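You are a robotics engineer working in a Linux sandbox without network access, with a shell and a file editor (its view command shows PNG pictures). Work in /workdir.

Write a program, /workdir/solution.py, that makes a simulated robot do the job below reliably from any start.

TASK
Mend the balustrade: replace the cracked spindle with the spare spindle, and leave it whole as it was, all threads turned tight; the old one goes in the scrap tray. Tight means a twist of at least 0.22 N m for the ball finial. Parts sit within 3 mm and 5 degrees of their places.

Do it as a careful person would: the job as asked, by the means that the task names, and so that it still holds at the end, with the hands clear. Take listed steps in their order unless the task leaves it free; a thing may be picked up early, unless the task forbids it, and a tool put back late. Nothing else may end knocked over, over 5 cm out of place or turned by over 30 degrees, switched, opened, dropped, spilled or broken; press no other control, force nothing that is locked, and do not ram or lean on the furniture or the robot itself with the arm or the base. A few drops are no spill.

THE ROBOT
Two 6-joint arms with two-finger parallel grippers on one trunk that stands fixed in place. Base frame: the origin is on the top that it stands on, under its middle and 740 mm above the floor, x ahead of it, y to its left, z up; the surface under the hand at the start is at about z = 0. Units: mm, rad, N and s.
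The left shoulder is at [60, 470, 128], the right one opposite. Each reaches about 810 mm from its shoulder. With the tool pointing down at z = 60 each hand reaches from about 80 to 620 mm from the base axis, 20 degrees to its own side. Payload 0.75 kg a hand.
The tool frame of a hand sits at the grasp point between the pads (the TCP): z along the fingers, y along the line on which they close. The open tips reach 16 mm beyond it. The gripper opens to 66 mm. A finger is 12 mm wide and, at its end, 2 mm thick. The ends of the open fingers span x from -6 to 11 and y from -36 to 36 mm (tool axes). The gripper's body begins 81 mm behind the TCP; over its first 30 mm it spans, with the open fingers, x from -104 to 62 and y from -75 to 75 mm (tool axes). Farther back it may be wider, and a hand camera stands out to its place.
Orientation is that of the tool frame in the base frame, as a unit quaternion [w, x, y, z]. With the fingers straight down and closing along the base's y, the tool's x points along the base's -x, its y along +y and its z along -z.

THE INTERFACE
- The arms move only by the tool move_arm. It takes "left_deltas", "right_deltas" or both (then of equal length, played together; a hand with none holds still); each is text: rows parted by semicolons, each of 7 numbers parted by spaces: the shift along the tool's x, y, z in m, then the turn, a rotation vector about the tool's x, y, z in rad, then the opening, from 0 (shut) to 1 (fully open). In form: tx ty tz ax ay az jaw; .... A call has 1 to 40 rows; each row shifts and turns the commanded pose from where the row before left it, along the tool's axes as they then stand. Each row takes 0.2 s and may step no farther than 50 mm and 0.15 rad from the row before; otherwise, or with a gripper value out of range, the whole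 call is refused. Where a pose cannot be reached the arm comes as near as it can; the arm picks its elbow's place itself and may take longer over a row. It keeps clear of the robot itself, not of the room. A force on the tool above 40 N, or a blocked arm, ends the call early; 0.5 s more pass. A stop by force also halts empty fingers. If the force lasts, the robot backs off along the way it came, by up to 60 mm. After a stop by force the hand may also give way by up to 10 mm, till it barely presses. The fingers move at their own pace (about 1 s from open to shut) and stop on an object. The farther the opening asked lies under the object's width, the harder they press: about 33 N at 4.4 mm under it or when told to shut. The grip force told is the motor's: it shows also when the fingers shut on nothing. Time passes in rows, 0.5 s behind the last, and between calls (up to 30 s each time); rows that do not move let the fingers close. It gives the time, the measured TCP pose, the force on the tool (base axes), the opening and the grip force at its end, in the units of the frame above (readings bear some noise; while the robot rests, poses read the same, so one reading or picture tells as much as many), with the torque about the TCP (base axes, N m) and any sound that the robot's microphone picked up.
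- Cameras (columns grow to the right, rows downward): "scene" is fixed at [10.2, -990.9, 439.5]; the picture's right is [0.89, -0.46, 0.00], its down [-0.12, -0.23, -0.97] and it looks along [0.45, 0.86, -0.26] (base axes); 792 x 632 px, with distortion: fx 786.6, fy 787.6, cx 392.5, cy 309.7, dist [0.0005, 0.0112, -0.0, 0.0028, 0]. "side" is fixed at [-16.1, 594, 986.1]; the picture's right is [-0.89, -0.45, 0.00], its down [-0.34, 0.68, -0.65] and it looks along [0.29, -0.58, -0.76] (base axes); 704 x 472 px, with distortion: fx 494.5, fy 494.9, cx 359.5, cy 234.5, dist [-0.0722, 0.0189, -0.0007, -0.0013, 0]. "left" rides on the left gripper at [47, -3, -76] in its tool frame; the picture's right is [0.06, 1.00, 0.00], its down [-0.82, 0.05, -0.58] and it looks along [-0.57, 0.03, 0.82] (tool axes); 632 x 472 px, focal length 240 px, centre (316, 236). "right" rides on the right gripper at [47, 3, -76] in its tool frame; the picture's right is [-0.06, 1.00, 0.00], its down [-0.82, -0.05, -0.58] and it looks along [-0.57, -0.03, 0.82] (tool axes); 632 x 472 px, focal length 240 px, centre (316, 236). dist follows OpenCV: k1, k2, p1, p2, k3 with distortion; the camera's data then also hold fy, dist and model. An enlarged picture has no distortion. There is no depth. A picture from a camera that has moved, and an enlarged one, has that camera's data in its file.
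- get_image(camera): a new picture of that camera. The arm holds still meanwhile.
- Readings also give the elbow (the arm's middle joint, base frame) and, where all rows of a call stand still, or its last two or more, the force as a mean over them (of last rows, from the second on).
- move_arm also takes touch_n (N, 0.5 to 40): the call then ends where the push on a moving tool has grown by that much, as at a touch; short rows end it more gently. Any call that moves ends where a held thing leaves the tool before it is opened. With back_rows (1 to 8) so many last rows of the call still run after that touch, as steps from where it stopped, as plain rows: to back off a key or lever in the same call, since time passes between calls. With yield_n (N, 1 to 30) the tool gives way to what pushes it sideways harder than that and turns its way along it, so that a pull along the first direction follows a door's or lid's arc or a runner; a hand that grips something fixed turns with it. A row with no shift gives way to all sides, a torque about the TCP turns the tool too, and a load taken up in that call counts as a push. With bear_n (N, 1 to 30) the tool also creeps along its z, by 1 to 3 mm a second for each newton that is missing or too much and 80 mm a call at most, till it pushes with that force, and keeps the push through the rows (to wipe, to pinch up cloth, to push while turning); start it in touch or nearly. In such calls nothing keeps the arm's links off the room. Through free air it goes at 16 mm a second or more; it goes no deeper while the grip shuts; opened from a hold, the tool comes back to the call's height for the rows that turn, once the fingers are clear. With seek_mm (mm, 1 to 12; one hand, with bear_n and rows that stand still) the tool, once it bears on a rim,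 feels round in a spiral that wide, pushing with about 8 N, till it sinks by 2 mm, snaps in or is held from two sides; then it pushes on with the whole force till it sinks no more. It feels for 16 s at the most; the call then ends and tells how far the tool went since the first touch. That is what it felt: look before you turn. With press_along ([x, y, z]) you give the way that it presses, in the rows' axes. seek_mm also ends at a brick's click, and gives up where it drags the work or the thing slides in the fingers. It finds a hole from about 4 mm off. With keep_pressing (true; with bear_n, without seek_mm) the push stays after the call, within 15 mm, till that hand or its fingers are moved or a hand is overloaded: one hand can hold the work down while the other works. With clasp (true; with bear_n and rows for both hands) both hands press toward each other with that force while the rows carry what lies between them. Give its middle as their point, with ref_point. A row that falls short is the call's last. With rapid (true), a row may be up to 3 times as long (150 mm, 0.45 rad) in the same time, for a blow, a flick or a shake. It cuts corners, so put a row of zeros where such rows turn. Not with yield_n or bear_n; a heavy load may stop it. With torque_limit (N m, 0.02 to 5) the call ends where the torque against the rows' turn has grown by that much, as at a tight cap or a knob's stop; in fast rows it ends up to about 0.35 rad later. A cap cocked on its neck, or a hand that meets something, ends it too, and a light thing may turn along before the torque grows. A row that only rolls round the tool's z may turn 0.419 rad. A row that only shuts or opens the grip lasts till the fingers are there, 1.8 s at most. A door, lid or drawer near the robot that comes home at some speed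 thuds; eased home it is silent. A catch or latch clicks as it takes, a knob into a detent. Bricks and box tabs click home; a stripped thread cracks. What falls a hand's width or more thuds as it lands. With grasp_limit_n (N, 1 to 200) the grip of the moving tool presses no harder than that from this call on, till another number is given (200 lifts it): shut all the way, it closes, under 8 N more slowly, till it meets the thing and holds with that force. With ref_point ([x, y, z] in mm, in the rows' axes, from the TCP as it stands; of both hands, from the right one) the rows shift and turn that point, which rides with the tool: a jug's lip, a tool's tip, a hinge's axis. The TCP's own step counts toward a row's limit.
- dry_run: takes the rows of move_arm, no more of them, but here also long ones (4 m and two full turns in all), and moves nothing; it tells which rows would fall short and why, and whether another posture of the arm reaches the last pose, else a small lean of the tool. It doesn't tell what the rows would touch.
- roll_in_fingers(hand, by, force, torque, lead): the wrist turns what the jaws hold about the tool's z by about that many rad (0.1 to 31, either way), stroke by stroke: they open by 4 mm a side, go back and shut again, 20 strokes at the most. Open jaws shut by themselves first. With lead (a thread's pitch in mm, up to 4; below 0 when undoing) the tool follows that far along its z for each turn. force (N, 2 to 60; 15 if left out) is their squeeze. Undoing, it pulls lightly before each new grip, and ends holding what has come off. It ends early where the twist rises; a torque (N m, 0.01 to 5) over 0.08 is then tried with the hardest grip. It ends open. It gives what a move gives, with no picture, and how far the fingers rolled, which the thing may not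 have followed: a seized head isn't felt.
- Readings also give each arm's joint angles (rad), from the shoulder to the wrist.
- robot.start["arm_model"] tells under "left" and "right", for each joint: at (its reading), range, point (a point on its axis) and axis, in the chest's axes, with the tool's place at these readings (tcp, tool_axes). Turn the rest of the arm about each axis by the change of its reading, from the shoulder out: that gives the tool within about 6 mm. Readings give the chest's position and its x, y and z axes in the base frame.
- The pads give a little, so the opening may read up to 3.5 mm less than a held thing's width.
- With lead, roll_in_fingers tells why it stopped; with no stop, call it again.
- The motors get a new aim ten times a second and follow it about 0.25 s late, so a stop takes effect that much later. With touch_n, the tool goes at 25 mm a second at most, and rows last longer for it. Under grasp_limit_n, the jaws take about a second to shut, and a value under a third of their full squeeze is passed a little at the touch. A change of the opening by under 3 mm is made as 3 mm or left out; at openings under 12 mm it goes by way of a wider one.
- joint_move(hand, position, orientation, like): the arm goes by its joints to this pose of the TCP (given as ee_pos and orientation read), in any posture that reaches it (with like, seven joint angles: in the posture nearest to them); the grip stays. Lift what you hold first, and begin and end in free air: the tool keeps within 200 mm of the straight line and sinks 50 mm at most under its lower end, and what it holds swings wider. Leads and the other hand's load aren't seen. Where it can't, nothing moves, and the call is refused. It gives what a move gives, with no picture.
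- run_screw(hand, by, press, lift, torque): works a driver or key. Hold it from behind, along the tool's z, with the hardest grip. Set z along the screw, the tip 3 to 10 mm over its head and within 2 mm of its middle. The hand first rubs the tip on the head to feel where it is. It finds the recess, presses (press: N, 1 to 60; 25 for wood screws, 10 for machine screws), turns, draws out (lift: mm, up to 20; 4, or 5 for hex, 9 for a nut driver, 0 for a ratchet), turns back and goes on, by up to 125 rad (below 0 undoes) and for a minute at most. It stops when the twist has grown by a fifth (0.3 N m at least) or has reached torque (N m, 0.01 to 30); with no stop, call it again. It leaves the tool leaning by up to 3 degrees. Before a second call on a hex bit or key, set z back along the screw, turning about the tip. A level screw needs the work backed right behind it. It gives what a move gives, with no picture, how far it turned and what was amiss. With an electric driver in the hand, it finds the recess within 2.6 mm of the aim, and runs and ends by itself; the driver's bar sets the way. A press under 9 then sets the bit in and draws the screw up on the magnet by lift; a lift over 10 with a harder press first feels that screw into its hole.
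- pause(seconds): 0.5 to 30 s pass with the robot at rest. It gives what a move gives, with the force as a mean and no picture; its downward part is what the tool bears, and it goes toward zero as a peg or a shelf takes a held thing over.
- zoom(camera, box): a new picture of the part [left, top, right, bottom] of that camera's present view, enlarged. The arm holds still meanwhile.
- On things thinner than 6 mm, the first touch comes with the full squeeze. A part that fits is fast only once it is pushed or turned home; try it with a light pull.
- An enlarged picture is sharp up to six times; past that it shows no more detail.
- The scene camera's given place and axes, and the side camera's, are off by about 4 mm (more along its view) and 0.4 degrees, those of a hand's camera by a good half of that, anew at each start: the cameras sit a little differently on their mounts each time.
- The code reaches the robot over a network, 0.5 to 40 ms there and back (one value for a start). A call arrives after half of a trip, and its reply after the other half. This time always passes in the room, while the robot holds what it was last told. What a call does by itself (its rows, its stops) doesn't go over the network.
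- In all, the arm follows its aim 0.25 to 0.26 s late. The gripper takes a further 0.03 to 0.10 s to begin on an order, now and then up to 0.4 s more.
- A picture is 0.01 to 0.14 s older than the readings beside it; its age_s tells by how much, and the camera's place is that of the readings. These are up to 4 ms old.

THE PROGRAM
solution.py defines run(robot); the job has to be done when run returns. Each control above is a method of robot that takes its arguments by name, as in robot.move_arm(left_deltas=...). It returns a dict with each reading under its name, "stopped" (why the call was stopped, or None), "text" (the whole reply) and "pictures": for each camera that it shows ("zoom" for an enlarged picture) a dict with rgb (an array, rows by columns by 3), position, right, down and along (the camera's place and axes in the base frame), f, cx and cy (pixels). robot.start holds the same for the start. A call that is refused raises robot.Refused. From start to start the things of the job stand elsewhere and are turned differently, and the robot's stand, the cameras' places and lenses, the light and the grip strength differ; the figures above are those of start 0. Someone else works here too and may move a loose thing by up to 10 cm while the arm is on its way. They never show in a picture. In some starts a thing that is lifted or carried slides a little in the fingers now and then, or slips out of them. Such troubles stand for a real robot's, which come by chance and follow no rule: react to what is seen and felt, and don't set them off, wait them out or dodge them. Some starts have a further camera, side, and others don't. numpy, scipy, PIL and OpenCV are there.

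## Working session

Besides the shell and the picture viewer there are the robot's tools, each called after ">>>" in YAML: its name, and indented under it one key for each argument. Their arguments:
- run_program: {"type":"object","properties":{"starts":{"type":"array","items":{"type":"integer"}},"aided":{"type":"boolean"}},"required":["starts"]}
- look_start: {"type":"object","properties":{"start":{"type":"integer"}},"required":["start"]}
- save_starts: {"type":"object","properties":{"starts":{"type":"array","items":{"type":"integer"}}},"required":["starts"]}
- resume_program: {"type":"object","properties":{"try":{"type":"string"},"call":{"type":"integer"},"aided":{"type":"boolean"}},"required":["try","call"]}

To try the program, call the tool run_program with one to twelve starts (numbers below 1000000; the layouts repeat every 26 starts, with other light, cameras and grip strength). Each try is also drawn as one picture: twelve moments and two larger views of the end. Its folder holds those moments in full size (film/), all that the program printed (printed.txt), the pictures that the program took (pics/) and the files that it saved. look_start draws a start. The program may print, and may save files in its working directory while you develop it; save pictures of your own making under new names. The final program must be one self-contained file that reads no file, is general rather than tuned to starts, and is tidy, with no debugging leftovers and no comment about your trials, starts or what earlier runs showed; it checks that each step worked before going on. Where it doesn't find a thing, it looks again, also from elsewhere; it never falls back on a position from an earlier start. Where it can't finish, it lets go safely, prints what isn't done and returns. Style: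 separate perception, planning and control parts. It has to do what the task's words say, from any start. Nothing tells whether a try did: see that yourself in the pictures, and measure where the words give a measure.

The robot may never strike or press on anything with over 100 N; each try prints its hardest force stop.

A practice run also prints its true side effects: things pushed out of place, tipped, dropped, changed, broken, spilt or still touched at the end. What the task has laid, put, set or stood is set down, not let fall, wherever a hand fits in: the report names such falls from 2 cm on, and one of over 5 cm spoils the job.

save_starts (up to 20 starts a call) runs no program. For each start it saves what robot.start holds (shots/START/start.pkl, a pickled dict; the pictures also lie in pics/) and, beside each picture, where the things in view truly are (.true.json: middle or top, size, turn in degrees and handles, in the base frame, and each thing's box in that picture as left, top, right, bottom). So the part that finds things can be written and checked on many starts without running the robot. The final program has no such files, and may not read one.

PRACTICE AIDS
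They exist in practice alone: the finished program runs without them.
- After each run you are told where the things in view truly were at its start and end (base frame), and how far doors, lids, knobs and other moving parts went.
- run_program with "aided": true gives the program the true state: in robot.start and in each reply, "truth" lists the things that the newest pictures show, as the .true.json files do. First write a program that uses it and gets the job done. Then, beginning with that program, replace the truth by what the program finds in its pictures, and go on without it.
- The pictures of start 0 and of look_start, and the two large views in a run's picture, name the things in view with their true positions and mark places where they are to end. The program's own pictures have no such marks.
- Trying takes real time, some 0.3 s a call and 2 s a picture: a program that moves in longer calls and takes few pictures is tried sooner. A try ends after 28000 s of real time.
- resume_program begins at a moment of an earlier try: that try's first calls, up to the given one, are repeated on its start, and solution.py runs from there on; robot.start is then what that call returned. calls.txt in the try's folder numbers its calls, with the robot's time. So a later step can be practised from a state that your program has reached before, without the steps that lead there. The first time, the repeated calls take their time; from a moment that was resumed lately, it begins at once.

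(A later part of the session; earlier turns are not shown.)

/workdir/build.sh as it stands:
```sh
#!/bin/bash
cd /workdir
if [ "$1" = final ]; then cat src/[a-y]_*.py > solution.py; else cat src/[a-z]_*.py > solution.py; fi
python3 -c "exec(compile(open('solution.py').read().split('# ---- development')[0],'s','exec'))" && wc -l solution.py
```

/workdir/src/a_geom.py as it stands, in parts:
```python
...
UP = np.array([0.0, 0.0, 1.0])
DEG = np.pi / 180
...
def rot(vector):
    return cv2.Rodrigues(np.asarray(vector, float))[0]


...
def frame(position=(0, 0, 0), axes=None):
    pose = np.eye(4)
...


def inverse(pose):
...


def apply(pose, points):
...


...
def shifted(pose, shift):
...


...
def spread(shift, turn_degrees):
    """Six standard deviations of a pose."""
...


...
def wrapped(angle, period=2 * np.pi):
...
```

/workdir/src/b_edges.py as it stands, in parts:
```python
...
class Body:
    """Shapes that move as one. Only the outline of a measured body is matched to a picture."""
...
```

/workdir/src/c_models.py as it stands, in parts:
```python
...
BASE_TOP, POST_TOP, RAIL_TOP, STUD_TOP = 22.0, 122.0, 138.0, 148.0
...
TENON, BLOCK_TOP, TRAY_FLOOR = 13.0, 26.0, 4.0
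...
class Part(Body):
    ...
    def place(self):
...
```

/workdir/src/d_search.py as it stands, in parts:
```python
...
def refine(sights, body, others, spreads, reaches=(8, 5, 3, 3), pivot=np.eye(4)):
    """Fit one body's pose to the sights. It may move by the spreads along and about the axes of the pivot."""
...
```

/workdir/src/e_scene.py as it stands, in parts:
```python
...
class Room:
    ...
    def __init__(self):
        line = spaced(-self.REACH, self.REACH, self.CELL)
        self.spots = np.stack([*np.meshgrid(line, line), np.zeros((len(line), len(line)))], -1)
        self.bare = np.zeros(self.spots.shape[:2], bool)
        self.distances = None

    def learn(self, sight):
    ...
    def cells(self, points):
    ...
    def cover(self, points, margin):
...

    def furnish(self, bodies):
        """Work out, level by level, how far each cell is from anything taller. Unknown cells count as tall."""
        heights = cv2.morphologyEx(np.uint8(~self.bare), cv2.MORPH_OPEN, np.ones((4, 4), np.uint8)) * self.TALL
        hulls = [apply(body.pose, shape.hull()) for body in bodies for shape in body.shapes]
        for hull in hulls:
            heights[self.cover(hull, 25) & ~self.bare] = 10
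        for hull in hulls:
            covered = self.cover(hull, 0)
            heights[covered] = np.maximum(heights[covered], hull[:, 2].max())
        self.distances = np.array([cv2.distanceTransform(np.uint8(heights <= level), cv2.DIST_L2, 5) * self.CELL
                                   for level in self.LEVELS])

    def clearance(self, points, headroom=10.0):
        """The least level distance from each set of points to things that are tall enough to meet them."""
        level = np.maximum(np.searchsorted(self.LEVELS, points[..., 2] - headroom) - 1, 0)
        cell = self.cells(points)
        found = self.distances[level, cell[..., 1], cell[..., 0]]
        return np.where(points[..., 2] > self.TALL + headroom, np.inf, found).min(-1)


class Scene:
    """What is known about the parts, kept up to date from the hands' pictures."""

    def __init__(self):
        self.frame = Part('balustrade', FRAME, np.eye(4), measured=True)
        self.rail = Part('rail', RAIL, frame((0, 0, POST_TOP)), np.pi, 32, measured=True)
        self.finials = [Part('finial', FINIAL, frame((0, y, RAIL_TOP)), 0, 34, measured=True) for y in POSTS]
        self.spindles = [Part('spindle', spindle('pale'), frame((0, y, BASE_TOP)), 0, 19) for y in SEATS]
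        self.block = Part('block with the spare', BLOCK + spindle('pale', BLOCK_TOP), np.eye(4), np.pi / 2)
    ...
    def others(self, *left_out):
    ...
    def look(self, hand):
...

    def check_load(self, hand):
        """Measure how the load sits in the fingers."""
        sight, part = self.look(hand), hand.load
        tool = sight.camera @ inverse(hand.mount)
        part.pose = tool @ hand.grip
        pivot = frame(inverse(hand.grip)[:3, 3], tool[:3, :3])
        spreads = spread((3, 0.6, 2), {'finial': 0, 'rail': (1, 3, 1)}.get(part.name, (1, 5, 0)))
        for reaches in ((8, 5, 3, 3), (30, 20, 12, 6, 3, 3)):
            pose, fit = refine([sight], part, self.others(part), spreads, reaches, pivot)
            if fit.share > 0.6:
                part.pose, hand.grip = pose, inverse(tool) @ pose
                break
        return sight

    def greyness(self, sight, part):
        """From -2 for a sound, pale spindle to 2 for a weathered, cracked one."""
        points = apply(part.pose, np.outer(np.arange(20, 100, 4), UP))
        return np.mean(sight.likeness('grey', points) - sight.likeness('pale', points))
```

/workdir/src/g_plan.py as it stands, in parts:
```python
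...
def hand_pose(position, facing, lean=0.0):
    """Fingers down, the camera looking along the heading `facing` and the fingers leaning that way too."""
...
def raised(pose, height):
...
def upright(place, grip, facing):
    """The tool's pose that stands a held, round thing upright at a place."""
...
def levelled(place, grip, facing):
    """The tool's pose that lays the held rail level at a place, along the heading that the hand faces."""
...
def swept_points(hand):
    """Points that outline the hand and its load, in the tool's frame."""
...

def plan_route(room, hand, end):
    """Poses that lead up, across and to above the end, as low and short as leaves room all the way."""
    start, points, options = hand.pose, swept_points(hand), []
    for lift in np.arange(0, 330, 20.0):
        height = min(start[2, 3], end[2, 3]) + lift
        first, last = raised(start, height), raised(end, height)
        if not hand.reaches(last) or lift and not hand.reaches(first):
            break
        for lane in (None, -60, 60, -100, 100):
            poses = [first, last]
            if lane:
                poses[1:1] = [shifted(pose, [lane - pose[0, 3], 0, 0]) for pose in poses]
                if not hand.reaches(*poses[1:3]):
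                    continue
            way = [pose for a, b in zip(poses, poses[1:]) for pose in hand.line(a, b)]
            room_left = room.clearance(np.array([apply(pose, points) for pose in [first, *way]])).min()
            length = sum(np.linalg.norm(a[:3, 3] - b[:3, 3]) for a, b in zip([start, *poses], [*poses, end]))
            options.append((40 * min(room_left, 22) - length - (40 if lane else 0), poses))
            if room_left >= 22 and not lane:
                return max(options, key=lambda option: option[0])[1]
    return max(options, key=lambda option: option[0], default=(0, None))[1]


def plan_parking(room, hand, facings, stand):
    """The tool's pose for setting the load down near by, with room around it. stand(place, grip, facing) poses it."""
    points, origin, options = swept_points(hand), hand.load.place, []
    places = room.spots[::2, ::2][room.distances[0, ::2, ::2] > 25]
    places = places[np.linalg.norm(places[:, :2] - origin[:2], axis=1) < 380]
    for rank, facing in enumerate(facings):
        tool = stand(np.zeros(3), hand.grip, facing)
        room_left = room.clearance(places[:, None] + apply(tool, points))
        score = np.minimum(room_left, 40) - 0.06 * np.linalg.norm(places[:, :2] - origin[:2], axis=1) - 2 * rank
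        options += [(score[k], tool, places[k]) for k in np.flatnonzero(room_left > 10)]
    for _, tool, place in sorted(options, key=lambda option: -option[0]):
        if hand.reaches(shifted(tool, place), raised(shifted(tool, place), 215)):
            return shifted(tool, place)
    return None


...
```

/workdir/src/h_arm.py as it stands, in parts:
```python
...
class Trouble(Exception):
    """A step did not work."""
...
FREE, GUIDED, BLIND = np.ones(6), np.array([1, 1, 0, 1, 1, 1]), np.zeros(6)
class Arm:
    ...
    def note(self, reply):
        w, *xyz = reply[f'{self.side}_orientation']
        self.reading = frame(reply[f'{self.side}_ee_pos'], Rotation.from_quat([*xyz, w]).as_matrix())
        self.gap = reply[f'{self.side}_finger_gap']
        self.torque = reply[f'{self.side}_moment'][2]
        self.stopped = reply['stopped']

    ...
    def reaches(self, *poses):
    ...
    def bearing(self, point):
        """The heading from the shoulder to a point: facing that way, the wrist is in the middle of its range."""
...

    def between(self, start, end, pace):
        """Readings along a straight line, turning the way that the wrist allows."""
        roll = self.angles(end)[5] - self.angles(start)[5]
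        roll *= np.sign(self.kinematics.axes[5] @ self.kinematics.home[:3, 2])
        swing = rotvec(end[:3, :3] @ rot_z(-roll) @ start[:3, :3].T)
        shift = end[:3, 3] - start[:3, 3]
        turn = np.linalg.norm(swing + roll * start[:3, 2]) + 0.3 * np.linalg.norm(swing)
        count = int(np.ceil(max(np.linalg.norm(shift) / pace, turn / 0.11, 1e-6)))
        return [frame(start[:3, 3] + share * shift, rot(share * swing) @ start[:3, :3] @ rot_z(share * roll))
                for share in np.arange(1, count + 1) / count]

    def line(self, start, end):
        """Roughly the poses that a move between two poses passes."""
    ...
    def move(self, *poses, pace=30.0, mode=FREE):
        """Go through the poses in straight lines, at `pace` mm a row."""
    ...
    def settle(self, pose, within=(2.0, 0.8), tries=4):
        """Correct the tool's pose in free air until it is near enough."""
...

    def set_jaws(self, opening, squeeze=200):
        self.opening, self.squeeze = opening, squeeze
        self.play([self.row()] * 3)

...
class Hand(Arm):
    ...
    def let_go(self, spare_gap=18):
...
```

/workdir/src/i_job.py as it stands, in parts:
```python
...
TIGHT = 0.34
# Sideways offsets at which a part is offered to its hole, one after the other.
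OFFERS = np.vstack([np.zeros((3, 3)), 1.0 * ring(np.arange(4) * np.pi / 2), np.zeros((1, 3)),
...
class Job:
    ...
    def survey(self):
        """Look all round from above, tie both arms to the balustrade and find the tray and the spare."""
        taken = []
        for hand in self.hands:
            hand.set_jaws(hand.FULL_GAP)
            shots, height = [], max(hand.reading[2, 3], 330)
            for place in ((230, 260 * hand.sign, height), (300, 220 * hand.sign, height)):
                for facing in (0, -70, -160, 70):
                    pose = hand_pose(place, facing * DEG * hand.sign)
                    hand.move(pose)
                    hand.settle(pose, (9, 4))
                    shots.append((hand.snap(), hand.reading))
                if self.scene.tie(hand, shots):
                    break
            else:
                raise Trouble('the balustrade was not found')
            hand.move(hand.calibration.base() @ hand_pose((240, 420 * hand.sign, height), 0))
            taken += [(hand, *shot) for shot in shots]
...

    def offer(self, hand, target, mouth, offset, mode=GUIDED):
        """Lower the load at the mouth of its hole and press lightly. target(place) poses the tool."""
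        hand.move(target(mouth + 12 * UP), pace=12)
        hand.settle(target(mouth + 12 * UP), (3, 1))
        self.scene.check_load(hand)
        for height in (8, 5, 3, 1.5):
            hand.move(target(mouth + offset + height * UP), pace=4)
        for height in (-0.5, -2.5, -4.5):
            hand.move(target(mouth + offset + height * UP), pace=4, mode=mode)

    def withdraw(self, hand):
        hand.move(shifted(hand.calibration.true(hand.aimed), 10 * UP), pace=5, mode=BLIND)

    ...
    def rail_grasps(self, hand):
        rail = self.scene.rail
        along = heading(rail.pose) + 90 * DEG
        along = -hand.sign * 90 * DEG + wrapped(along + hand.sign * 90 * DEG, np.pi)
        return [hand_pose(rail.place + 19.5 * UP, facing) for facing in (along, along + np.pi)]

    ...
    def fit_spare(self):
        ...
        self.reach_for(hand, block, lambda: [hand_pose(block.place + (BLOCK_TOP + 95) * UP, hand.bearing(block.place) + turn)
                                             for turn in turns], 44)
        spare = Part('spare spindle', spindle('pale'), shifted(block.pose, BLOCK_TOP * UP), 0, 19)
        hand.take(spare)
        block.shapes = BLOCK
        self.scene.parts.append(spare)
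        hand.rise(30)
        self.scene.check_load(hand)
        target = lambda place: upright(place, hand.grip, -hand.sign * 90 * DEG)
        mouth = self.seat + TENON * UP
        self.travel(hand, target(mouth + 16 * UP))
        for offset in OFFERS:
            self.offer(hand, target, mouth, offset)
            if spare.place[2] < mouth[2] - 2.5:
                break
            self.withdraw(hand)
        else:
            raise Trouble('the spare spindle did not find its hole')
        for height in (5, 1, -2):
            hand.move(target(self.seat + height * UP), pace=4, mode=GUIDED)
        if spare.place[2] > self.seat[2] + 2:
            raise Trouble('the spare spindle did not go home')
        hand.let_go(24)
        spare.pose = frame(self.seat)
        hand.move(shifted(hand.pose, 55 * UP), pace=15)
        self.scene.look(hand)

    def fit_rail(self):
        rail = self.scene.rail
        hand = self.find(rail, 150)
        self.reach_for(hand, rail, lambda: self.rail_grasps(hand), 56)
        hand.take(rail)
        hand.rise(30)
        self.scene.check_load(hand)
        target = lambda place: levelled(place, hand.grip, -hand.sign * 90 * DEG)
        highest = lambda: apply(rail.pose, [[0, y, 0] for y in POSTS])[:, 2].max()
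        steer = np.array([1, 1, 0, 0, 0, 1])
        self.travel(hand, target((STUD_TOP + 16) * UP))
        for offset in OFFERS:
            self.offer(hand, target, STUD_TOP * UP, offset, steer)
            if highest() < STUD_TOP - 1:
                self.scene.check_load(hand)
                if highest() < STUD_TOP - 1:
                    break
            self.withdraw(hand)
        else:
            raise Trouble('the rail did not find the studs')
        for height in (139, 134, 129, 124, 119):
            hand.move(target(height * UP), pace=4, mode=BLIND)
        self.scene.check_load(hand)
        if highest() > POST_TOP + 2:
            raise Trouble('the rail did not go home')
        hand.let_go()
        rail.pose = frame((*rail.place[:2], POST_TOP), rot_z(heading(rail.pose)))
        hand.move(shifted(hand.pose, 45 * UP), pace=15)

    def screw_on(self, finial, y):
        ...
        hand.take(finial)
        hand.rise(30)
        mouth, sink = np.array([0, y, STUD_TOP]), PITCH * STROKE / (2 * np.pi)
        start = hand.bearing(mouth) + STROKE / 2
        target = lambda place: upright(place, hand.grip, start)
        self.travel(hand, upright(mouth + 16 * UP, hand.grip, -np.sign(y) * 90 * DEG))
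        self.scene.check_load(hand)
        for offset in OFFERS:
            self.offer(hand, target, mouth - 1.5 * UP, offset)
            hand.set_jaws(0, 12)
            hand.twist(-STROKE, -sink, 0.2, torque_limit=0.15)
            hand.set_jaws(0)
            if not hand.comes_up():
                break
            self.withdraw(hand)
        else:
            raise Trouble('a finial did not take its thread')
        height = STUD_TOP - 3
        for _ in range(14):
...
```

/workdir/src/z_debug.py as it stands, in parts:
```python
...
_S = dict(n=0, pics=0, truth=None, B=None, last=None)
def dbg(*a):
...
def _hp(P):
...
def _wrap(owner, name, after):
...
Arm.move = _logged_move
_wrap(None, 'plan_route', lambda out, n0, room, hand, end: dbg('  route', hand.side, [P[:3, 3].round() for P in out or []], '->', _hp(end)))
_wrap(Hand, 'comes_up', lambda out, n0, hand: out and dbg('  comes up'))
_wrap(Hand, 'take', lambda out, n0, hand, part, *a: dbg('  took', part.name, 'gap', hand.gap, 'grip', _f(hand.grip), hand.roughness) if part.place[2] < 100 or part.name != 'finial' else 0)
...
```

```bash
cd /workdir && cat > /tmp/edit.py <<'E'
import re,sys
def sub(path, old, new):
    s=open('/workdir/src/'+path).read()
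    assert s.count(old)==1, (path, s.count(old), old[:60])
    open('/workdir/src/'+path,'w').write(s.replace(old,new))
def block(path, start, end, new):
    """replace from the line containing start up to (not including) the line containing end (None: EOF)"""
    s=open('/workdir/src/'+path).read()
    assert s.count(start)==1, (path, s.count(start), start)
    a=s.rfind('\n',0,s.index(start))+1
    if end is None: b=len(s)
    else:
        b=s.index(end,s.index(start)+len(start)); b=s.rfind('\n',0,b)+1
    open('/workdir/src/'+path,'w').write(s[:a]+new+s[b:])
E
cp /tmp/edit.py edit.py && cat > /tmp/e1.py <<'E'
exec(open('/workdir/edit.py').read())
block('e_scene.py','    def furnish(self','class Scene','''    def furnish(self, bodies):
        """Work out how far each cell is from unknown ground and, level by level, from any taller part."""
        unknown = cv2.morphologyEx(np.uint8(~self.bare), cv2.MORPH_OPEN, np.ones((4, 4), np.uint8)) > 0
        heights = np.zeros(unknown.shape)
        for hull in (apply(body.pose, shape.hull()) for body in bodies for shape in body.shapes):
            heights = np.maximum(heights, self.cover(hull, 0) * hull[:, 2].max())
            shade = unknown & self.cover(hull, 25)
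            heights, unknown = np.maximum(heights, 10 * shade), unknown & ~shade
        self.to_unknown, *self.to_parts = (cv2.distanceTransform(np.uint8(free), cv2.DIST_L2, 5) * self.CELL
                                           for free in (~unknown, *(heights <= level for level in self.LEVELS)))
        self.to_parts = np.array(self.to_parts)

    def clearances(self, points, headroom=10.0):
        """The least level distance of each set of points from parts, and from unknown ground, which counts as tall."""
        column, row = np.moveaxis(self.cells(points), -1, 0)
        level = np.maximum(np.searchsorted(self.LEVELS, points[..., 2] - headroom) - 1, 0)
        unknown = np.where(points[..., 2] > self.TALL + headroom, np.inf, self.to_unknown[row, column])
        return self.to_parts[level, row, column].min(-1), unknown.min(-1)

    def clearance(self, points, headroom=10.0):
        return np.minimum(*self.clearances(points, headroom))

    def free_places(self):
        return self.spots[::2, ::2][np.minimum(self.to_parts[0], self.to_unknown)[::2, ::2] > 25]


''')
sub('e_scene.py','        self.distances = None\n','        self.to_parts = self.to_unknown = None\n')
sub('g_plan.py','places = room.spots[::2, ::2][room.distances[0, ::2, ::2] > 25]','places = room.free_places()')
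block('g_plan.py','def plan_route(','def plan_parking','''def plan_route(room, hand, end):
    """Poses that lead up, across and to above the end, as low and short as leaves room all the way."""
    start, points, options = hand.pose, swept_points(hand), []
    for lift in np.arange(0, 330, 20.0):
        height = min(start[2, 3], end[2, 3]) + lift
        for lane in (None, -60, 60, -100, 100):
            ways = []
            for pose in (start, end):
                top = raised(pose, height)
                aside = [0 if lane is None else lane - pose[0, 3], 0, 0]
                corner = top if lane is None or hand.reaches(top) else shifted(pose, aside)
                ways.append([corner, shifted(top, aside)])
            poses = ways[0] + ways[1][::-1]
            if not hand.reaches(*(pose for pose in poses if not np.allclose(pose, start))):
                continue
            way = [pose for a, b in zip([start, *poses], [*poses, end]) for pose in hand.line(a, b)]
            parts, unknown = room.clearances(np.array([apply(pose, points) for pose in way]))
            crowding = np.sum(3 * np.maximum(20 - parts, 0) ** 2 + np.maximum(24 - unknown, 0) ** 2)
            options.append((crowding + 15 * len(way) + (0 if lane is None else 60), poses))
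        if options and min(option[0] for option in options) < 2 * lift + np.linalg.norm((end - start)[:2, 3]):
            break
    return min(options, key=lambda option: option[0], default=(0, None))[1]


''')
block('e_scene.py','    def check_load(self','    def greyness','''    def check_load(self, hand):
        """Measure how the load sits in the fingers; it may have slid or swung about the line on which they close."""
        sight, part = self.look(hand), hand.load
        tool = sight.camera @ inverse(hand.mount)
        part.pose = tool @ hand.grip
        pivot = frame(inverse(hand.grip)[:3, 3], tool[:3, :3])
        spreads = {'finial': spread((3, 0.6, 2), 0), 'rail': spread((3, 0.6, 2), (1, 3, 1))}.get(
            part.name, spread((2, 0.6, 0.3), (1, 5, 0)))
        fits = [refine([sight], part, self.others(part), spreads, pivot=pivot)]
        if fits[0][1].share < 0.7:
            for swing in (0,) if part.name == 'finial' else (0, -8, 8, -16, 16, -24, 24, -34, 34, -45, 45):
                swung = Body(part.shapes, tool @ frame(axes=rot([0, swing * DEG, 0])) @ hand.grip)
                fits.append(refine([sight], swung, self.others(part), spreads, (20, 12, 6, 3, 3), pivot))
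        pose, fit = max(fits, key=lambda found: found[1].matched * found[1].share)
        if fit.share > 0.55 and fit.matched > 20:
            part.pose, hand.grip = pose, inverse(tool) @ pose
        return sight

''')
sub('i_job.py','''            for place in ((230, 260 * hand.sign, height), (300, 220 * hand.sign, height)):
                for facing in (0, -70, -160, 70):
                    pose = hand_pose(place, facing * DEG * hand.sign)
''','''            for views in SURVEYS:
                for x, y, facing in views:
                    pose = hand_pose((x, y * hand.sign, height), facing * DEG * hand.sign)
''')
sub('i_job.py','''# Sideways offsets''','''# Rounds of views (x, y, heading in degrees) for the left hand, in the base frame; the right hand mirrors them.
SURVEYS = (((330, 240, 0), (240, 220, 0), (160, 220, 0), (230, 260, -70), (230, 260, -160), (230, 260, 70)),
           ((400, 200, -30), (300, 130, 0), (200, 130, 0), (300, 130, -90)))
# Sideways offsets''')
block('i_job.py','    def offer(self','    def withdraw','''    def offer(self, hand, target, mouth, offset):
        """Bring the load to just above the mouth of its hole. target(place) poses the tool."""
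        hand.move(target(mouth + 12 * UP), pace=12)
        hand.settle(target(mouth + 12 * UP), (3, 1))
        self.scene.check_load(hand)
        for height in (8, 5, 3, 1.5):
            hand.move(target(mouth + offset + height * UP), pace=4)

''')
sub('h_arm.py','''    def set_jaws(self''','''    def sink(self, start, depth, mode=GUIDED):
        """Go down from a pose in short steps, until the tool meets something or is told to be `depth` lower."""
        heights, idle = [self.pose[2, 3]] * 5, self.push
        for count, step in enumerate(np.arange(2.0, depth + 1, 2)):
            self.move(shifted(start, -step * UP), pace=4, mode=mode)
            heights.append(self.pose[2, 3])
            pressing = self.push - idle > 4 and heights[-3] - heights[-1] < 1.5
            if count and pressing or count > 3 and heights[-6] - heights[-1] < 2:
                return

    def set_jaws(self''')
sub('h_arm.py',"        self.torque = reply[f'{self.side}_moment'][2]","        self.push, self.torque = reply[f'{self.side}_ft_force'][2], reply[f'{self.side}_moment'][2]")
sub('h_arm.py','''    def between(self''','''    def inward(self):
        """The heading along the rail that leads away from this arm."""
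        return np.copysign(90 * DEG, self.bearing(np.zeros(3)))

    def between(self''')
block('i_job.py','''            self.offer(hand, target, mouth, offset)
''','        hand.let_go(24)','''            self.offer(hand, target, mouth, offset)
            hand.sink(target(mouth + offset + 1.5 * UP), 26)
            if spare.place[2] < self.seat[2] + TENON / 2:
                break
            self.withdraw(hand)
        else:
            raise Trouble('the spare spindle did not go into its hole')
''')
block('i_job.py','            self.offer(hand, target, STUD_TOP * UP, offset, steer)','            if highest() < STUD_TOP - 1:','''            self.offer(hand, target, STUD_TOP * UP, offset)
            hand.sink(target(offset + (STUD_TOP + 1.5) * UP), 8, steer)
''')
sub('i_job.py','''            self.offer(hand, target, mouth - 1.5 * UP, offset)
''','''            self.offer(hand, target, mouth - 1.5 * UP, offset)
            hand.sink(target(mouth + offset), 6)
''')
sub('i_job.py','''        along = -hand.sign * 90 * DEG + wrapped(along + hand.sign * 90 * DEG, np.pi)''','''        along = hand.inward() + wrapped(along - hand.inward(), np.pi)''')
sub('i_job.py','upright(place, hand.grip, -hand.sign * 90 * DEG)','upright(place, hand.grip, hand.inward())')
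sub('i_job.py','levelled(place, hand.grip, -hand.sign * 90 * DEG)','levelled(place, hand.grip, hand.inward())')
block('z_debug.py',"_wrap(None, 'plan_route'","_wrap(Hand, 'comes_up'",'''def _a_route(out, n0, room, hand, end):
    if not out: return dbg('  no route', _hp(end))
    way = [p for a, b in zip([hand.pose, *out], [*out, end]) for p in hand.line(a, b)]
    pts = np.array([apply(p, swept_points(hand)) for p in way]); a, b = room.clearances(pts)
    mid = slice(2, -2) if len(way) > 6 else slice(None)
    dbg('  route', hand.side, ' '.join(dict.fromkeys(str(P[:3, 3].round().astype(int)) for P in out)), '->', _hp(end), 'room %.0f %.0f' % (a[mid].min(), min(b[mid].min(), 99)))
    if min(a[mid].min(), b[mid].min()) < 8:
        im = np.zeros((*room.bare.shape, 3), 'u1'); im[room.bare] = (60, 90, 30); im[room.to_unknown == 0] = (0, 0, 160)
        for k in range(len(room.LEVELS)): im[room.to_parts[k] == 0] = (50 + 40 * k,) * 3
        for p, x, y in zip(pts, a, b):
            c = room.cells(p); im[c[:, 1], c[:, 0]] = (0, 255, 255) if min(x, y) < 8 else (255, 120, 0)
        cv2.imwrite('m%03d.png' % _S['n'], cv2.resize(im[::-1], None, fx=2, fy=2, interpolation=0))
_wrap(None, 'plan_route', _a_route)
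''')
E
python3 /tmp/e1.py && ./build.sh
```

```text
1653 solution.py
```

>>> run_program:
  starts: [13,16,25,8,21,11,14,24,1,5,9,12]
  aided: true

```text
start 13: the program ran to its end; ended at 119 s after 46 calls; force stops 0; side effects: none; picture: runs/011_start13/film.png
truly, at the start (base frame, mm): spindle middle [135.0, -13.0, 71.0], turned -90.0 degrees; spindle middle [135.0, -71.0, 71.0], turned -90.0 degrees; spare spindle middle [9.0, -256.0, 75.0], turned -102.0 degrees; spindle middle [135.0, -187.0, 71.0], turned -90.0 degrees; top rail middle [135.0, -100.0, 130.0], turned -90.0 degrees; ball finial middle [135.0, 45.0, 159.0], turned -90.0 degrees; ball finial middle [135.0, -245.0, 159.0], turned -90.0 degrees; cracked spindle middle [135.0, -129.0, 71.0], turned -90.0 degrees; gallery scrap top [135.0, 245.0, 4.0], turned -90.0 degrees; leaflet middle [392.0, -386.0, 133.0], turned -106.0 degrees; scrap tray middle [135.0, 245.0, 18.0], turned -90.0 degrees; drilled block middle [9.0, -256.0, 13.0], turned -102.0 degrees
truly, at the end (base frame, mm): spindle middle [135.0, -13.0, 71.0], turned -90.0 degrees; spindle middle [135.0, -71.0, 71.0], turned -90.0 degrees; spare spindle middle [9.0, -256.0, 75.0], turned -102.0 degrees; spindle middle [135.0, -187.0, 71.0], turned -90.0 degrees; top rail middle [135.0, -100.0, 130.0], turned -90.0 degrees; ball finial middle [135.0, 45.0, 159.0], turned -90.0 degrees; ball finial middle [135.0, -245.0, 159.0], turned -90.0 degrees; cracked spindle middle [135.0, -129.0, 71.0], turned -90.0 degrees; gallery scrap top [135.0, 245.0, 4.0], turned -90.0 degrees; leaflet middle [392.0, -386.0, 133.0], turned -106.0 degrees; scrap tray middle [135.0, 245.0, 18.0], turned -90.0 degrees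; drilled block middle [9.0, -256.0, 13.0], turned -102.0 degrees
solution.py:664: RuntimeWarning: overflow encountered in multiply
  self.to_unknown, *self.to_parts = (cv2.distanceTransform(np.uint8(free), cv2.DIST_L2, 5) * self.CELL
eturn fn(*a, **k)
                ~~^^^^^^^^^
  File "solution.py", line 1292, in survey
    raise Trouble(f'the {part.name} was not found')
<run_path>.Trouble: the block with the spare was not found

start 16: the program ran to its end; ended at 522 s after 260 calls; force stops 0; side effects: none; picture: runs/011_start16/film.png
truly, at the start (base frame, mm): spindle middle [135.0, -13.0, 71.0], turned -90.0 degrees; spindle middle [135.0, -71.0, 71.0], turned -90.0 degrees; spare spindle middle [-4.0, -308.0, 75.0], turned -98.0 degrees; spindle middle [135.0, -187.0, 71.0], turned -90.0 degrees; top rail middle [135.0, -100.0, 130.0], turned -90.0 degrees; ball finial middle [135.0, 45.0, 159.0], turned -90.0 degrees; ball finial middle [135.0, -245.0, 159.0], turned -90.0 degrees; cracked spindle middle [135.0, -129.0, 71.0], turned -90.0 degrees; gallery scrap top [135.0, 245.0, 4.0], turned -90.0 degrees; leaflet middle [405.0, -336.0, 133.0], turned -89.0 degrees; scrap tray middle [135.0, 245.0, 18.0], turned -90.0 degrees
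truly, at the end (base frame, mm): spindle middle [139.0, -15.0, 72.0], turned -111.0 degrees; spindle middle [135.0, -71.0, 71.0], turned -90.0 degrees; spare spindle middle [-4.0, -308.0, 75.0], turned -98.0 degrees; spindle middle [135.0, -187.0, 71.0], turned -90.0 degrees; top rail middle [17.0, -102.0, 29.0], turned -131.0 degrees; ball finial middle [288.0, 42.0, 22.0], turned -7.0 degrees; ball finial middle [-22.0, -188.0, 22.0], turned 34.0 degrees; cracked spindle middle [135.0, -129.0, 71.0], turned -90.0 degrees; gallery scrap top [135.0, 245.0, 4.0], turned -90.0 degrees; drilled block middle [-4.0, -308.0, 13.0], turned -98.0 degrees; scrap tray middle [135.0, 245.0, 18.0], turned -90.0 degrees
solution.py:664: RuntimeWarning: overflow encountered in multiply
  self.to_unknown, *self.to_parts = (cv2.distanceTransform(np.uint8(free), cv2.DIST_L2, 5) * self.CELL
^^^^^^^^^^^^^^^^^^^^^^^^^^^^^^^^^^^^^
  File "solution.py", line 1176, in play
    raise Trouble(f'the {part.name} slipped out of the fingers')
<run_path>.Trouble: the rail slipped out of the fingers

start 25: the program ran to its end; ended at 108 s after 44 calls; force stops 0; side effects: none; picture: runs/011_start25/film.png
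truly, at the start (base frame, mm): spindle middle [135.0, -13.0, 71.0], turned -90.0 degrees; spindle middle [135.0, -71.0, 71.0], turned -90.0 degrees; spare spindle middle [209.0, -430.0, 75.0], turned -103.0 degrees; spindle middle [135.0, -187.0, 71.0], turned -90.0 degrees; top rail middle [135.0, -100.0, 130.0], turned -90.0 degrees; ball finial middle [135.0, 45.0, 159.0], turned -90.0 degrees; ball finial middle [135.0, -245.0, 159.0], turned -90.0 degrees; cracked spindle middle [135.0, -129.0, 71.0], turned -90.0 degrees; gallery scrap top [135.0, 245.0, 4.0], turned -90.0 degrees; leaflet middle [458.0, -339.0, 133.0], turned -72.0 degrees; drilled block middle [209.0, -430.0, 13.0], turned -103.0 degrees; scrap tray middle [135.0, 245.0, 18.0], turned -90.0 degrees
truly, at the end (base frame, mm): spindle middle [135.0, -13.0, 71.0], turned -90.0 degrees; spindle middle [135.0, -71.0, 71.0], turned -90.0 degrees; spare spindle middle [209.0, -430.0, 75.0], turned -103.0 degrees; spindle middle [135.0, -187.0, 71.0], turned -90.0 degrees; top rail middle [135.0, -100.0, 130.0], turned -90.0 degrees; ball finial middle [135.0, 45.0, 159.0], turned -90.0 degrees; ball finial middle [135.0, -245.0, 159.0], turned -90.0 degrees; cracked spindle middle [135.0, -129.0, 71.0], turned -90.0 degrees; gallery scrap top [135.0, 245.0, 4.0], turned -90.0 degrees; scrap tray middle [135.0, 245.0, 18.0], turned -90.0 degrees; drilled block middle [209.0, -430.0, 13.0], turned -103.0 degrees; leaflet middle [458.0, -339.0, 133.0], turned -72.0 degrees
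solution.py:664: RuntimeWarning: overflow encountered in multiply
  self.to_unknown, *self.to_parts = (cv2.distanceTransform(np.uint8(free), cv2.DIST_L2, 5) * self.CELL
 in w
    try: return fn(*a, **k)
                ~~^^^^^^^^^
  File "solution.py", line 1292, in survey
    raise Trouble(f'the {part.name} was not found')
<run_path>.Trouble: the tray was not found

start 8: the program ran to its end; ended at 569 s after 289 calls; force stops 0; side effects: gallery cracked is still touched; picture: runs/011_start8/film.png
truly, at the start (base frame, mm): spindle middle [235.0, -13.0, 71.0], turned -90.0 degrees; spindle middle [235.0, -71.0, 71.0], turned -90.0 degrees; spare spindle middle [309.0, -367.0, 75.0], turned -96.0 degrees; spindle middle [235.0, -187.0, 71.0], turned -90.0 degrees; top rail middle [235.0, -100.0, 130.0], turned -90.0 degrees; ball finial middle [235.0, 45.0, 159.0], turned -90.0 degrees; ball finial middle [235.0, -245.0, 159.0], turned -90.0 degrees; cracked spindle middle [235.0, -129.0, 71.0], turned -90.0 degrees; gallery scrap top [235.0, 245.0, 4.0], turned -90.0 degrees; leaflet middle [481.0, -431.0, 133.0], turned -90.0 degrees; drilled block middle [309.0, -367.0, 13.0], turned -96.0 degrees; scrap tray middle [235.0, 245.0, 18.0], turned -90.0 degrees
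truly, at the end (base frame, mm): spindle middle [235.0, -13.0, 71.0], turned -90.0 degrees; spindle middle [235.0, -71.0, 71.0], turned -90.0 degrees; spare spindle middle [309.0, -367.0, 75.0], turned -96.0 degrees; spindle middle [235.0, -187.0, 71.0], turned -90.0 degrees; top rail middle [128.0, -137.0, 8.0], turned -90.0 degrees; ball finial middle [387.0, 73.0, 22.0], turned -13.0 degrees; ball finial middle [77.0, -228.0, 22.0], turned -11.0 degrees; cracked spindle middle [250.0, 253.0, 189.0], turned -169.0 degrees; gallery scrap top [235.0, 245.0, 4.0], turned -90.0 degrees; scrap tray middle [235.0, 245.0, 18.0], turned -90.0 degrees; drilled block middle [309.0, -367.0, 13.0], turned -96.0 degrees; leaflet middle [481.0, -431.0, 133.0], turned -90.0 degrees
solution.py:664: RuntimeWarning: overflow encountered in multiply
  self.to_unknown, *self.to_parts = (cv2.distanceTransform(np.uint8(free), cv2.DIST_L2, 5) * self.CELL
e 1621, in w
    try: return fn(*a, **k)
                ~~^^^^^^^^^
  File "solution.py", line 1408, in discard
    raise Trouble('the tray was not found')
<run_path>.Trouble: the tray was not found

start 21: the program ran to its end; ended at 1132 s after 607 calls; force stops 0; side effects: none; picture: runs/011_start21/film.png
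truly, at the start (base frame, mm): spindle middle [235.0, -13.0, 71.0], turned -90.0 degrees; spindle middle [235.0, -71.0, 71.0], turned -90.0 degrees; spare spindle middle [191.0, -375.0, 75.0], turned -100.0 degrees; spindle middle [235.0, -187.0, 71.0], turned -90.0 degrees; top rail middle [235.0, -100.0, 130.0], turned -90.0 degrees; ball finial middle [235.0, 45.0, 159.0], turned -90.0 degrees; ball finial middle [235.0, -245.0, 159.0], turned -90.0 degrees; cracked spindle middle [235.0, -129.0, 71.0], turned -90.0 degrees; gallery scrap top [235.0, 245.0, 4.0], turned -90.0 degrees; leaflet middle [471.0, -421.0, 133.0], turned -82.0 degrees; drilled block middle [191.0, -375.0, 13.0], turned -100.0 degrees; scrap tray middle [235.0, 245.0, 18.0], turned -90.0 degrees
truly, at the end (base frame, mm): spindle middle [235.0, -13.0, 71.0], turned -90.0 degrees; spindle middle [235.0, -71.0, 71.0], turned -90.0 degrees; spare spindle middle [235.0, -129.0, 71.0], turned -46.0 degrees; spindle middle [235.0, -187.0, 71.0], turned -90.0 degrees; top rail middle [235.0, -100.0, 130.0], turned -90.0 degrees; ball finial middle [235.0, 45.0, 160.0], turned 91.0 degrees; ball finial middle [235.0, -245.0, 160.0], turned 89.0 degrees; cracked spindle middle [235.0, 250.0, 14.0], turned -2.0 degrees; gallery scrap top [235.0, 245.0, 4.0], turned -90.0 degrees; drilled block middle [191.0, -375.0, 13.0], turned -100.0 degrees; leaflet middle [471.0, -421.0, 133.0], turned -82.0 degrees; scrap tray middle [235.0, 245.0, 18.0], turned -90.0 degrees
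solution.py:664: RuntimeWarning: overflow encountered in multiply
  self.to_unknown, *self.to_parts = (cv2.distanceTransform(np.uint8(free), cv2.DIST_L2, 5) * self.CELL

start 11: the program ran to its end; ended at 692 s after 392 calls; force stops 0; side effects: gallery rail is still touched; picture: runs/011_start11/film.png
truly, at the start (base frame, mm): spindle middle [285.0, 37.0, 71.0], turned -90.0 degrees; spindle middle [285.0, -21.0, 71.0], turned -90.0 degrees; spare spindle middle [148.0, -244.0, 75.0], turned -64.0 degrees; spindle middle [285.0, -137.0, 71.0], turned -90.0 degrees; top rail middle [285.0, -50.0, 130.0], turned -90.0 degrees; ball finial middle [285.0, 95.0, 159.0], turned -90.0 degrees; ball finial middle [285.0, -195.0, 159.0], turned -90.0 degrees; cracked spindle middle [285.0, -79.0, 71.0], turned -90.0 degrees; gallery scrap top [285.0, 295.0, 4.0], turned -90.0 degrees; drilled block middle [148.0, -244.0, 13.0], turned -64.0 degrees; scrap tray middle [285.0, 295.0, 18.0], turned -90.0 degrees; leaflet middle [593.0, -407.0, 133.0], turned -79.0 degrees
truly, at the end (base frame, mm): spindle middle [285.0, 38.0, 71.0], turned -90.0 degrees; spindle middle [285.0, -21.0, 71.0], turned -90.0 degrees; spare spindle middle [286.0, -79.0, 71.0], turned -45.0 degrees; spindle middle [285.0, -137.0, 71.0], turned -90.0 degrees; top rail middle [285.0, -107.0, 134.0], turned 90.0 degrees; ball finial middle [135.0, 103.0, 22.0], turned -13.0 degrees; ball finial middle [296.0, -338.0, 22.0], turned -10.0 degrees; cracked spindle middle [285.0, 302.0, 14.0], turned -2.0 degrees; gallery scrap top [285.0, 294.0, 4.0], turned -90.0 degrees; drilled block middle [148.0, -244.0, 13.0], turned -64.0 degrees; scrap tray middle [285.0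, 294.0, 18.0], turned -90.0 degrees
solution.py:664: RuntimeWarning: overflow encountered in multiply
  self.to_unknown, *self.to_parts = (cv2.distanceTransform(np.uint8(free), cv2.DIST_L2, 5) * self.CELL
1, in w
    try: return fn(*a, **k)
                ~~^^^^^^^^^
  File "solution.py", line 1481, in fit_rail
    raise Trouble('the rail did not go home')
<run_path>.Trouble: the rail did not go home

start 14: the program ran to its end; ended at 1099 s after 582 calls; force stops 0; side effects: none; picture: runs/011_start14/film.png
truly, at the start (base frame, mm): spindle middle [285.0, 37.0, 71.0], turned -90.0 degrees; spindle middle [285.0, -21.0, 71.0], turned -90.0 degrees; spare spindle middle [218.0, -281.0, 75.0], turned -104.0 degrees; spindle middle [285.0, -137.0, 71.0], turned -90.0 degrees; top rail middle [285.0, -50.0, 130.0], turned -90.0 degrees; ball finial middle [285.0, 95.0, 159.0], turned -90.0 degrees; ball finial middle [285.0, -195.0, 159.0], turned -90.0 degrees; cracked spindle middle [285.0, -79.0, 71.0], turned -90.0 degrees; gallery scrap top [285.0, 295.0, 4.0], turned -90.0 degrees; drilled block middle [218.0, -281.0, 13.0], turned -104.0 degrees; scrap tray middle [285.0, 295.0, 18.0], turned -90.0 degrees
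truly, at the end (base frame, mm): spindle middle [285.0, 37.0, 71.0], turned -90.0 degrees; spindle middle [285.0, -21.0, 71.0], turned -90.0 degrees; spare spindle middle [285.0, -79.0, 71.0], turned -65.0 degrees; spindle middle [285.0, -137.0, 71.0], turned -90.0 degrees; top rail middle [285.0, -49.0, 130.0], turned -90.0 degrees; ball finial middle [285.0, 95.0, 160.0], turned 137.0 degrees; ball finial middle [285.0, -195.0, 160.0], turned 141.0 degrees; cracked spindle middle [287.0, 300.0, 14.0], turned -2.0 degrees; gallery scrap top [287.0, 294.0, 4.0], turned -90.0 degrees; drilled block middle [218.0, -281.0, 13.0], turned -104.0 degrees; scrap tray middle [287.0, 294.0, 18.0], turned -90.0 degrees
solution.py:664: RuntimeWarning: overflow encountered in multiply
  self.to_unknown, *self.to_parts = (cv2.distanceTransform(np.uint8(free), cv2.DIST_L2, 5) * self.CELL

start 24: the program ran to its end; ended at 1128 s after 585 calls; force stops 0; side effects: none; picture: runs/011_start24/film.png
truly, at the start (base frame, mm): spindle middle [235.0, 87.0, 71.0], turned -90.0 degrees; spindle middle [235.0, 29.0, 71.0], turned -90.0 degrees; spare spindle middle [356.0, -246.0, 75.0], turned -113.0 degrees; spindle middle [235.0, -87.0, 71.0], turned -90.0 degrees; top rail middle [235.0, 0.0, 130.0], turned -90.0 degrees; ball finial middle [235.0, 145.0, 159.0], turned -90.0 degrees; ball finial middle [235.0, -145.0, 159.0], turned -90.0 degrees; cracked spindle middle [235.0, -29.0, 71.0], turned -90.0 degrees; gallery scrap top [235.0, 345.0, 4.0], turned -90.0 degrees; drilled block middle [356.0, -246.0, 13.0], turned -113.0 degrees; scrap tray middle [235.0, 345.0, 18.0], turned -90.0 degrees
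truly, at the end (base frame, mm): spindle middle [235.0, 87.0, 71.0], turned -90.0 degrees; spindle middle [235.0, 29.0, 71.0], turned -90.0 degrees; spare spindle middle [235.0, -29.0, 71.0], turned -60.0 degrees; spindle middle [235.0, -87.0, 71.0], turned -90.0 degrees; top rail middle [234.0, 0.0, 130.0], turned -90.0 degrees; ball finial middle [235.0, 145.0, 160.0], turned -143.0 degrees; ball finial middle [235.0, -145.0, 160.0], turned 25.0 degrees; cracked spindle middle [235.0, 352.0, 14.0], turned -2.0 degrees; gallery scrap top [235.0, 345.0, 4.0], turned -90.0 degrees; scrap tray middle [235.0, 345.0, 18.0], turned -90.0 degrees; drilled block middle [356.0, -245.0, 13.0], turned -113.0 degrees; leaflet middle [601.0, -353.0, 133.0], turned -108.0 degrees
solution.py:664: RuntimeWarning: overflow encountered in multiply
  self.to_unknown, *self.to_parts = (cv2.distanceTransform(np.uint8(free), cv2.DIST_L2, 5) * self.CELL

start 1: the program ran to its end; ended at 1091 s after 590 calls; force stops 0; side effects: none; picture: runs/011_start1/film.png
truly, at the start (base frame, mm): spindle middle [235.0, -13.0, 71.0], turned -90.0 degrees; spindle middle [235.0, -71.0, 71.0], turned -90.0 degrees; spare spindle middle [266.0, -418.0, 75.0], turned -51.0 degrees; spindle middle [235.0, -187.0, 71.0], turned -90.0 degrees; top rail middle [235.0, -100.0, 130.0], turned -90.0 degrees; ball finial middle [235.0, 45.0, 159.0], turned -90.0 degrees; ball finial middle [235.0, -245.0, 159.0], turned -90.0 degrees; cracked spindle middle [235.0, -129.0, 71.0], turned -90.0 degrees; gallery scrap top [235.0, 245.0, 4.0], turned -90.0 degrees; drilled block middle [266.0, -418.0, 13.0], turned -51.0 degrees; scrap tray middle [235.0, 245.0, 18.0], turned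 -90.0 degrees; leaflet middle [599.0, -423.0, 133.0], turned -94.0 degrees
truly, at the end (base frame, mm): spindle middle [235.0, -13.0, 71.0], turned -90.0 degrees; spindle middle [235.0, -71.0, 71.0], turned -90.0 degrees; spare spindle middle [235.0, -129.0, 71.0], turned 23.0 degrees; spindle middle [235.0, -187.0, 71.0], turned -90.0 degrees; top rail middle [234.0, -100.0, 130.0], turned -90.0 degrees; ball finial middle [235.0, 45.0, 160.0], turned 93.0 degrees; ball finial middle [235.0, -245.0, 160.0], turned 98.0 degrees; cracked spindle middle [235.0, 253.0, 14.0], turned -2.0 degrees; gallery scrap top [235.0, 245.0, 4.0], turned -90.0 degrees; drilled block middle [266.0, -418.0, 13.0], turned -51.0 degrees; scrap tray middle [235.0, 245.0, 18.0], turned -90.0 degrees; leaflet middle [599.0, -423.0, 133.0], turned -94.0 degrees
solution.py:664: RuntimeWarning: overflow encountered in multiply
  self.to_unknown, *self.to_parts = (cv2.distanceTransform(np.uint8(free), cv2.DIST_L2, 5) * self.CELL

start 5: the program ran to its end; ended at 1115 s after 577 calls; force stops 0; side effects: none; picture: runs/011_start5/film.png
truly, at the start (base frame, mm): spindle middle [235.0, -13.0, 71.0], turned -90.0 degrees; spindle middle [235.0, -71.0, 71.0], turned -90.0 degrees; spare spindle middle [252.0, -414.0, 75.0], turned -121.0 degrees; spindle middle [235.0, -187.0, 71.0], turned -90.0 degrees; top rail middle [235.0, -100.0, 130.0], turned -90.0 degrees; ball finial middle [235.0, 45.0, 159.0], turned -90.0 degrees; ball finial middle [235.0, -245.0, 159.0], turned -90.0 degrees; cracked spindle middle [235.0, -129.0, 71.0], turned -90.0 degrees; gallery scrap top [235.0, 245.0, 4.0], turned -90.0 degrees; leaflet middle [526.0, -368.0, 133.0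], turned -71.0 degrees; drilled block middle [252.0, -414.0, 13.0], turned -121.0 degrees; scrap tray middle [235.0, 245.0, 18.0], turned -90.0 degrees
truly, at the end (base frame, mm): spindle middle [235.0, -13.0, 71.0], turned -90.0 degrees; spindle middle [235.0, -71.0, 71.0], turned -90.0 degrees; spare spindle middle [235.0, -129.0, 71.0], turned -47.0 degrees; spindle middle [235.0, -187.0, 71.0], turned -90.0 degrees; top rail middle [235.0, -100.0, 130.0], turned -90.0 degrees; ball finial middle [235.0, 45.0, 160.0], turned -89.0 degrees; ball finial middle [235.0, -245.0, 160.0], turned 84.0 degrees; cracked spindle middle [235.0, 241.0, 14.0], turned 177.0 degrees; gallery scrap top [235.0, 245.0, 4.0], turned -90.0 degrees; drilled block middle [252.0, -414.0, 13.0], turned -121.0 degrees; scrap tray middle [235.0, 245.0, 18.0], turned -90.0 degrees; leaflet middle [526.0, -368.0, 133.0], turned -71.0 degrees
solution.py:664: RuntimeWarning: overflow encountered in multiply
  self.to_unknown, *self.to_parts = (cv2.distanceTransform(np.uint8(free), cv2.DIST_L2, 5) * self.CELL

start 9: the program ran to its end; ended at 663 s after 388 calls; force stops 0; side effects: gallery rail is still touched; picture: runs/011_start9/film.png
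truly, at the start (base frame, mm): spindle middle [285.0, 37.0, 71.0], turned -90.0 degrees; spindle middle [285.0, -21.0, 71.0], turned -90.0 degrees; spare spindle middle [339.0, -344.0, 75.0], turned -87.0 degrees; spindle middle [285.0, -137.0, 71.0], turned -90.0 degrees; top rail middle [285.0, -50.0, 130.0], turned -90.0 degrees; ball finial middle [285.0, 95.0, 159.0], turned -90.0 degrees; ball finial middle [285.0, -195.0, 159.0], turned -90.0 degrees; cracked spindle middle [285.0, -79.0, 71.0], turned -90.0 degrees; gallery scrap top [285.0, 295.0, 4.0], turned -90.0 degrees; drilled block middle [339.0, -344.0, 13.0], turned -87.0 degrees; scrap tray middle [285.0, 295.0, 18.0], turned -90.0 degrees
truly, at the end (base frame, mm): spindle middle [285.0, 37.0, 71.0], turned -90.0 degrees; spindle middle [285.0, -21.0, 71.0], turned -90.0 degrees; spare spindle middle [285.0, -79.0, 71.0], turned -18.0 degrees; spindle middle [286.0, -136.0, 71.0], turned -90.0 degrees; top rail middle [285.0, 8.0, 135.0], turned -90.0 degrees; ball finial middle [138.0, 102.0, 22.0], turned -11.0 degrees; ball finial middle [129.0, -199.0, 22.0], turned -12.0 degrees; cracked spindle middle [286.0, 298.0, 14.0], turned -2.0 degrees; gallery scrap top [285.0, 295.0, 4.0], turned -90.0 degrees; drilled block middle [339.0, -344.0, 13.0], turned -87.0 degrees; scrap tray middle [285.0, 295.0, 18.0], turned -90.0 degrees
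solution.py:664: RuntimeWarning: overflow encountered in multiply
  self.to_unknown, *self.to_parts = (cv2.distanceTransform(np.uint8(free), cv2.DIST_L2, 5) * self.CELL
1, in w
    try: return fn(*a, **k)
                ~~^^^^^^^^^
  File "solution.py", line 1481, in fit_rail
    raise Trouble('the rail did not go home')
<run_path>.Trouble: the rail did not go home

start 12: the program ran to its end; ended at 1085 s after 588 calls; force stops 0; side effects: none; picture: runs/011_start12/film.png
truly, at the start (base frame, mm): spindle middle [285.0, 37.0, 71.0], turned -90.0 degrees; spindle middle [285.0, -21.0, 71.0], turned -90.0 degrees; spare spindle middle [278.0, -359.0, 75.0], turned -57.0 degrees; spindle middle [285.0, -137.0, 71.0], turned -90.0 degrees; top rail middle [285.0, -50.0, 130.0], turned -90.0 degrees; ball finial middle [285.0, 95.0, 159.0], turned -90.0 degrees; ball finial middle [285.0, -195.0, 159.0], turned -90.0 degrees; cracked spindle middle [285.0, -79.0, 71.0], turned -90.0 degrees; gallery scrap top [285.0, 295.0, 4.0], turned -90.0 degrees; drilled block middle [278.0, -359.0, 13.0], turned -57.0 degrees; scrap tray middle [285.0, 295.0, 18.0], turned -90.0 degrees
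truly, at the end (base frame, mm): spindle middle [285.0, 37.0, 71.0], turned -90.0 degrees; spindle middle [285.0, -21.0, 71.0], turned -90.0 degrees; spare spindle middle [285.0, -79.0, 71.0], turned 6.0 degrees; spindle middle [285.0, -137.0, 71.0], turned -90.0 degrees; top rail middle [285.0, -50.0, 130.0], turned -90.0 degrees; ball finial middle [285.0, 95.0, 160.0], turned 132.0 degrees; ball finial middle [285.0, -195.0, 160.0], turned 147.0 degrees; cracked spindle middle [286.0, 293.0, 14.0], turned 177.0 degrees; gallery scrap top [285.0, 296.0, 4.0], turned -90.0 degrees; drilled block middle [278.0, -359.0, 13.0], turned -57.0 degrees; scrap tray middle [285.0, 296.0, 18.0], turned -90.0 degrees
solution.py:664: RuntimeWarning: overflow encountered in multiply
  self.to_unknown, *self.to_parts = (cv2.distanceTransform(np.uint8(free), cv2.DIST_L2, 5) * self.CELL
```

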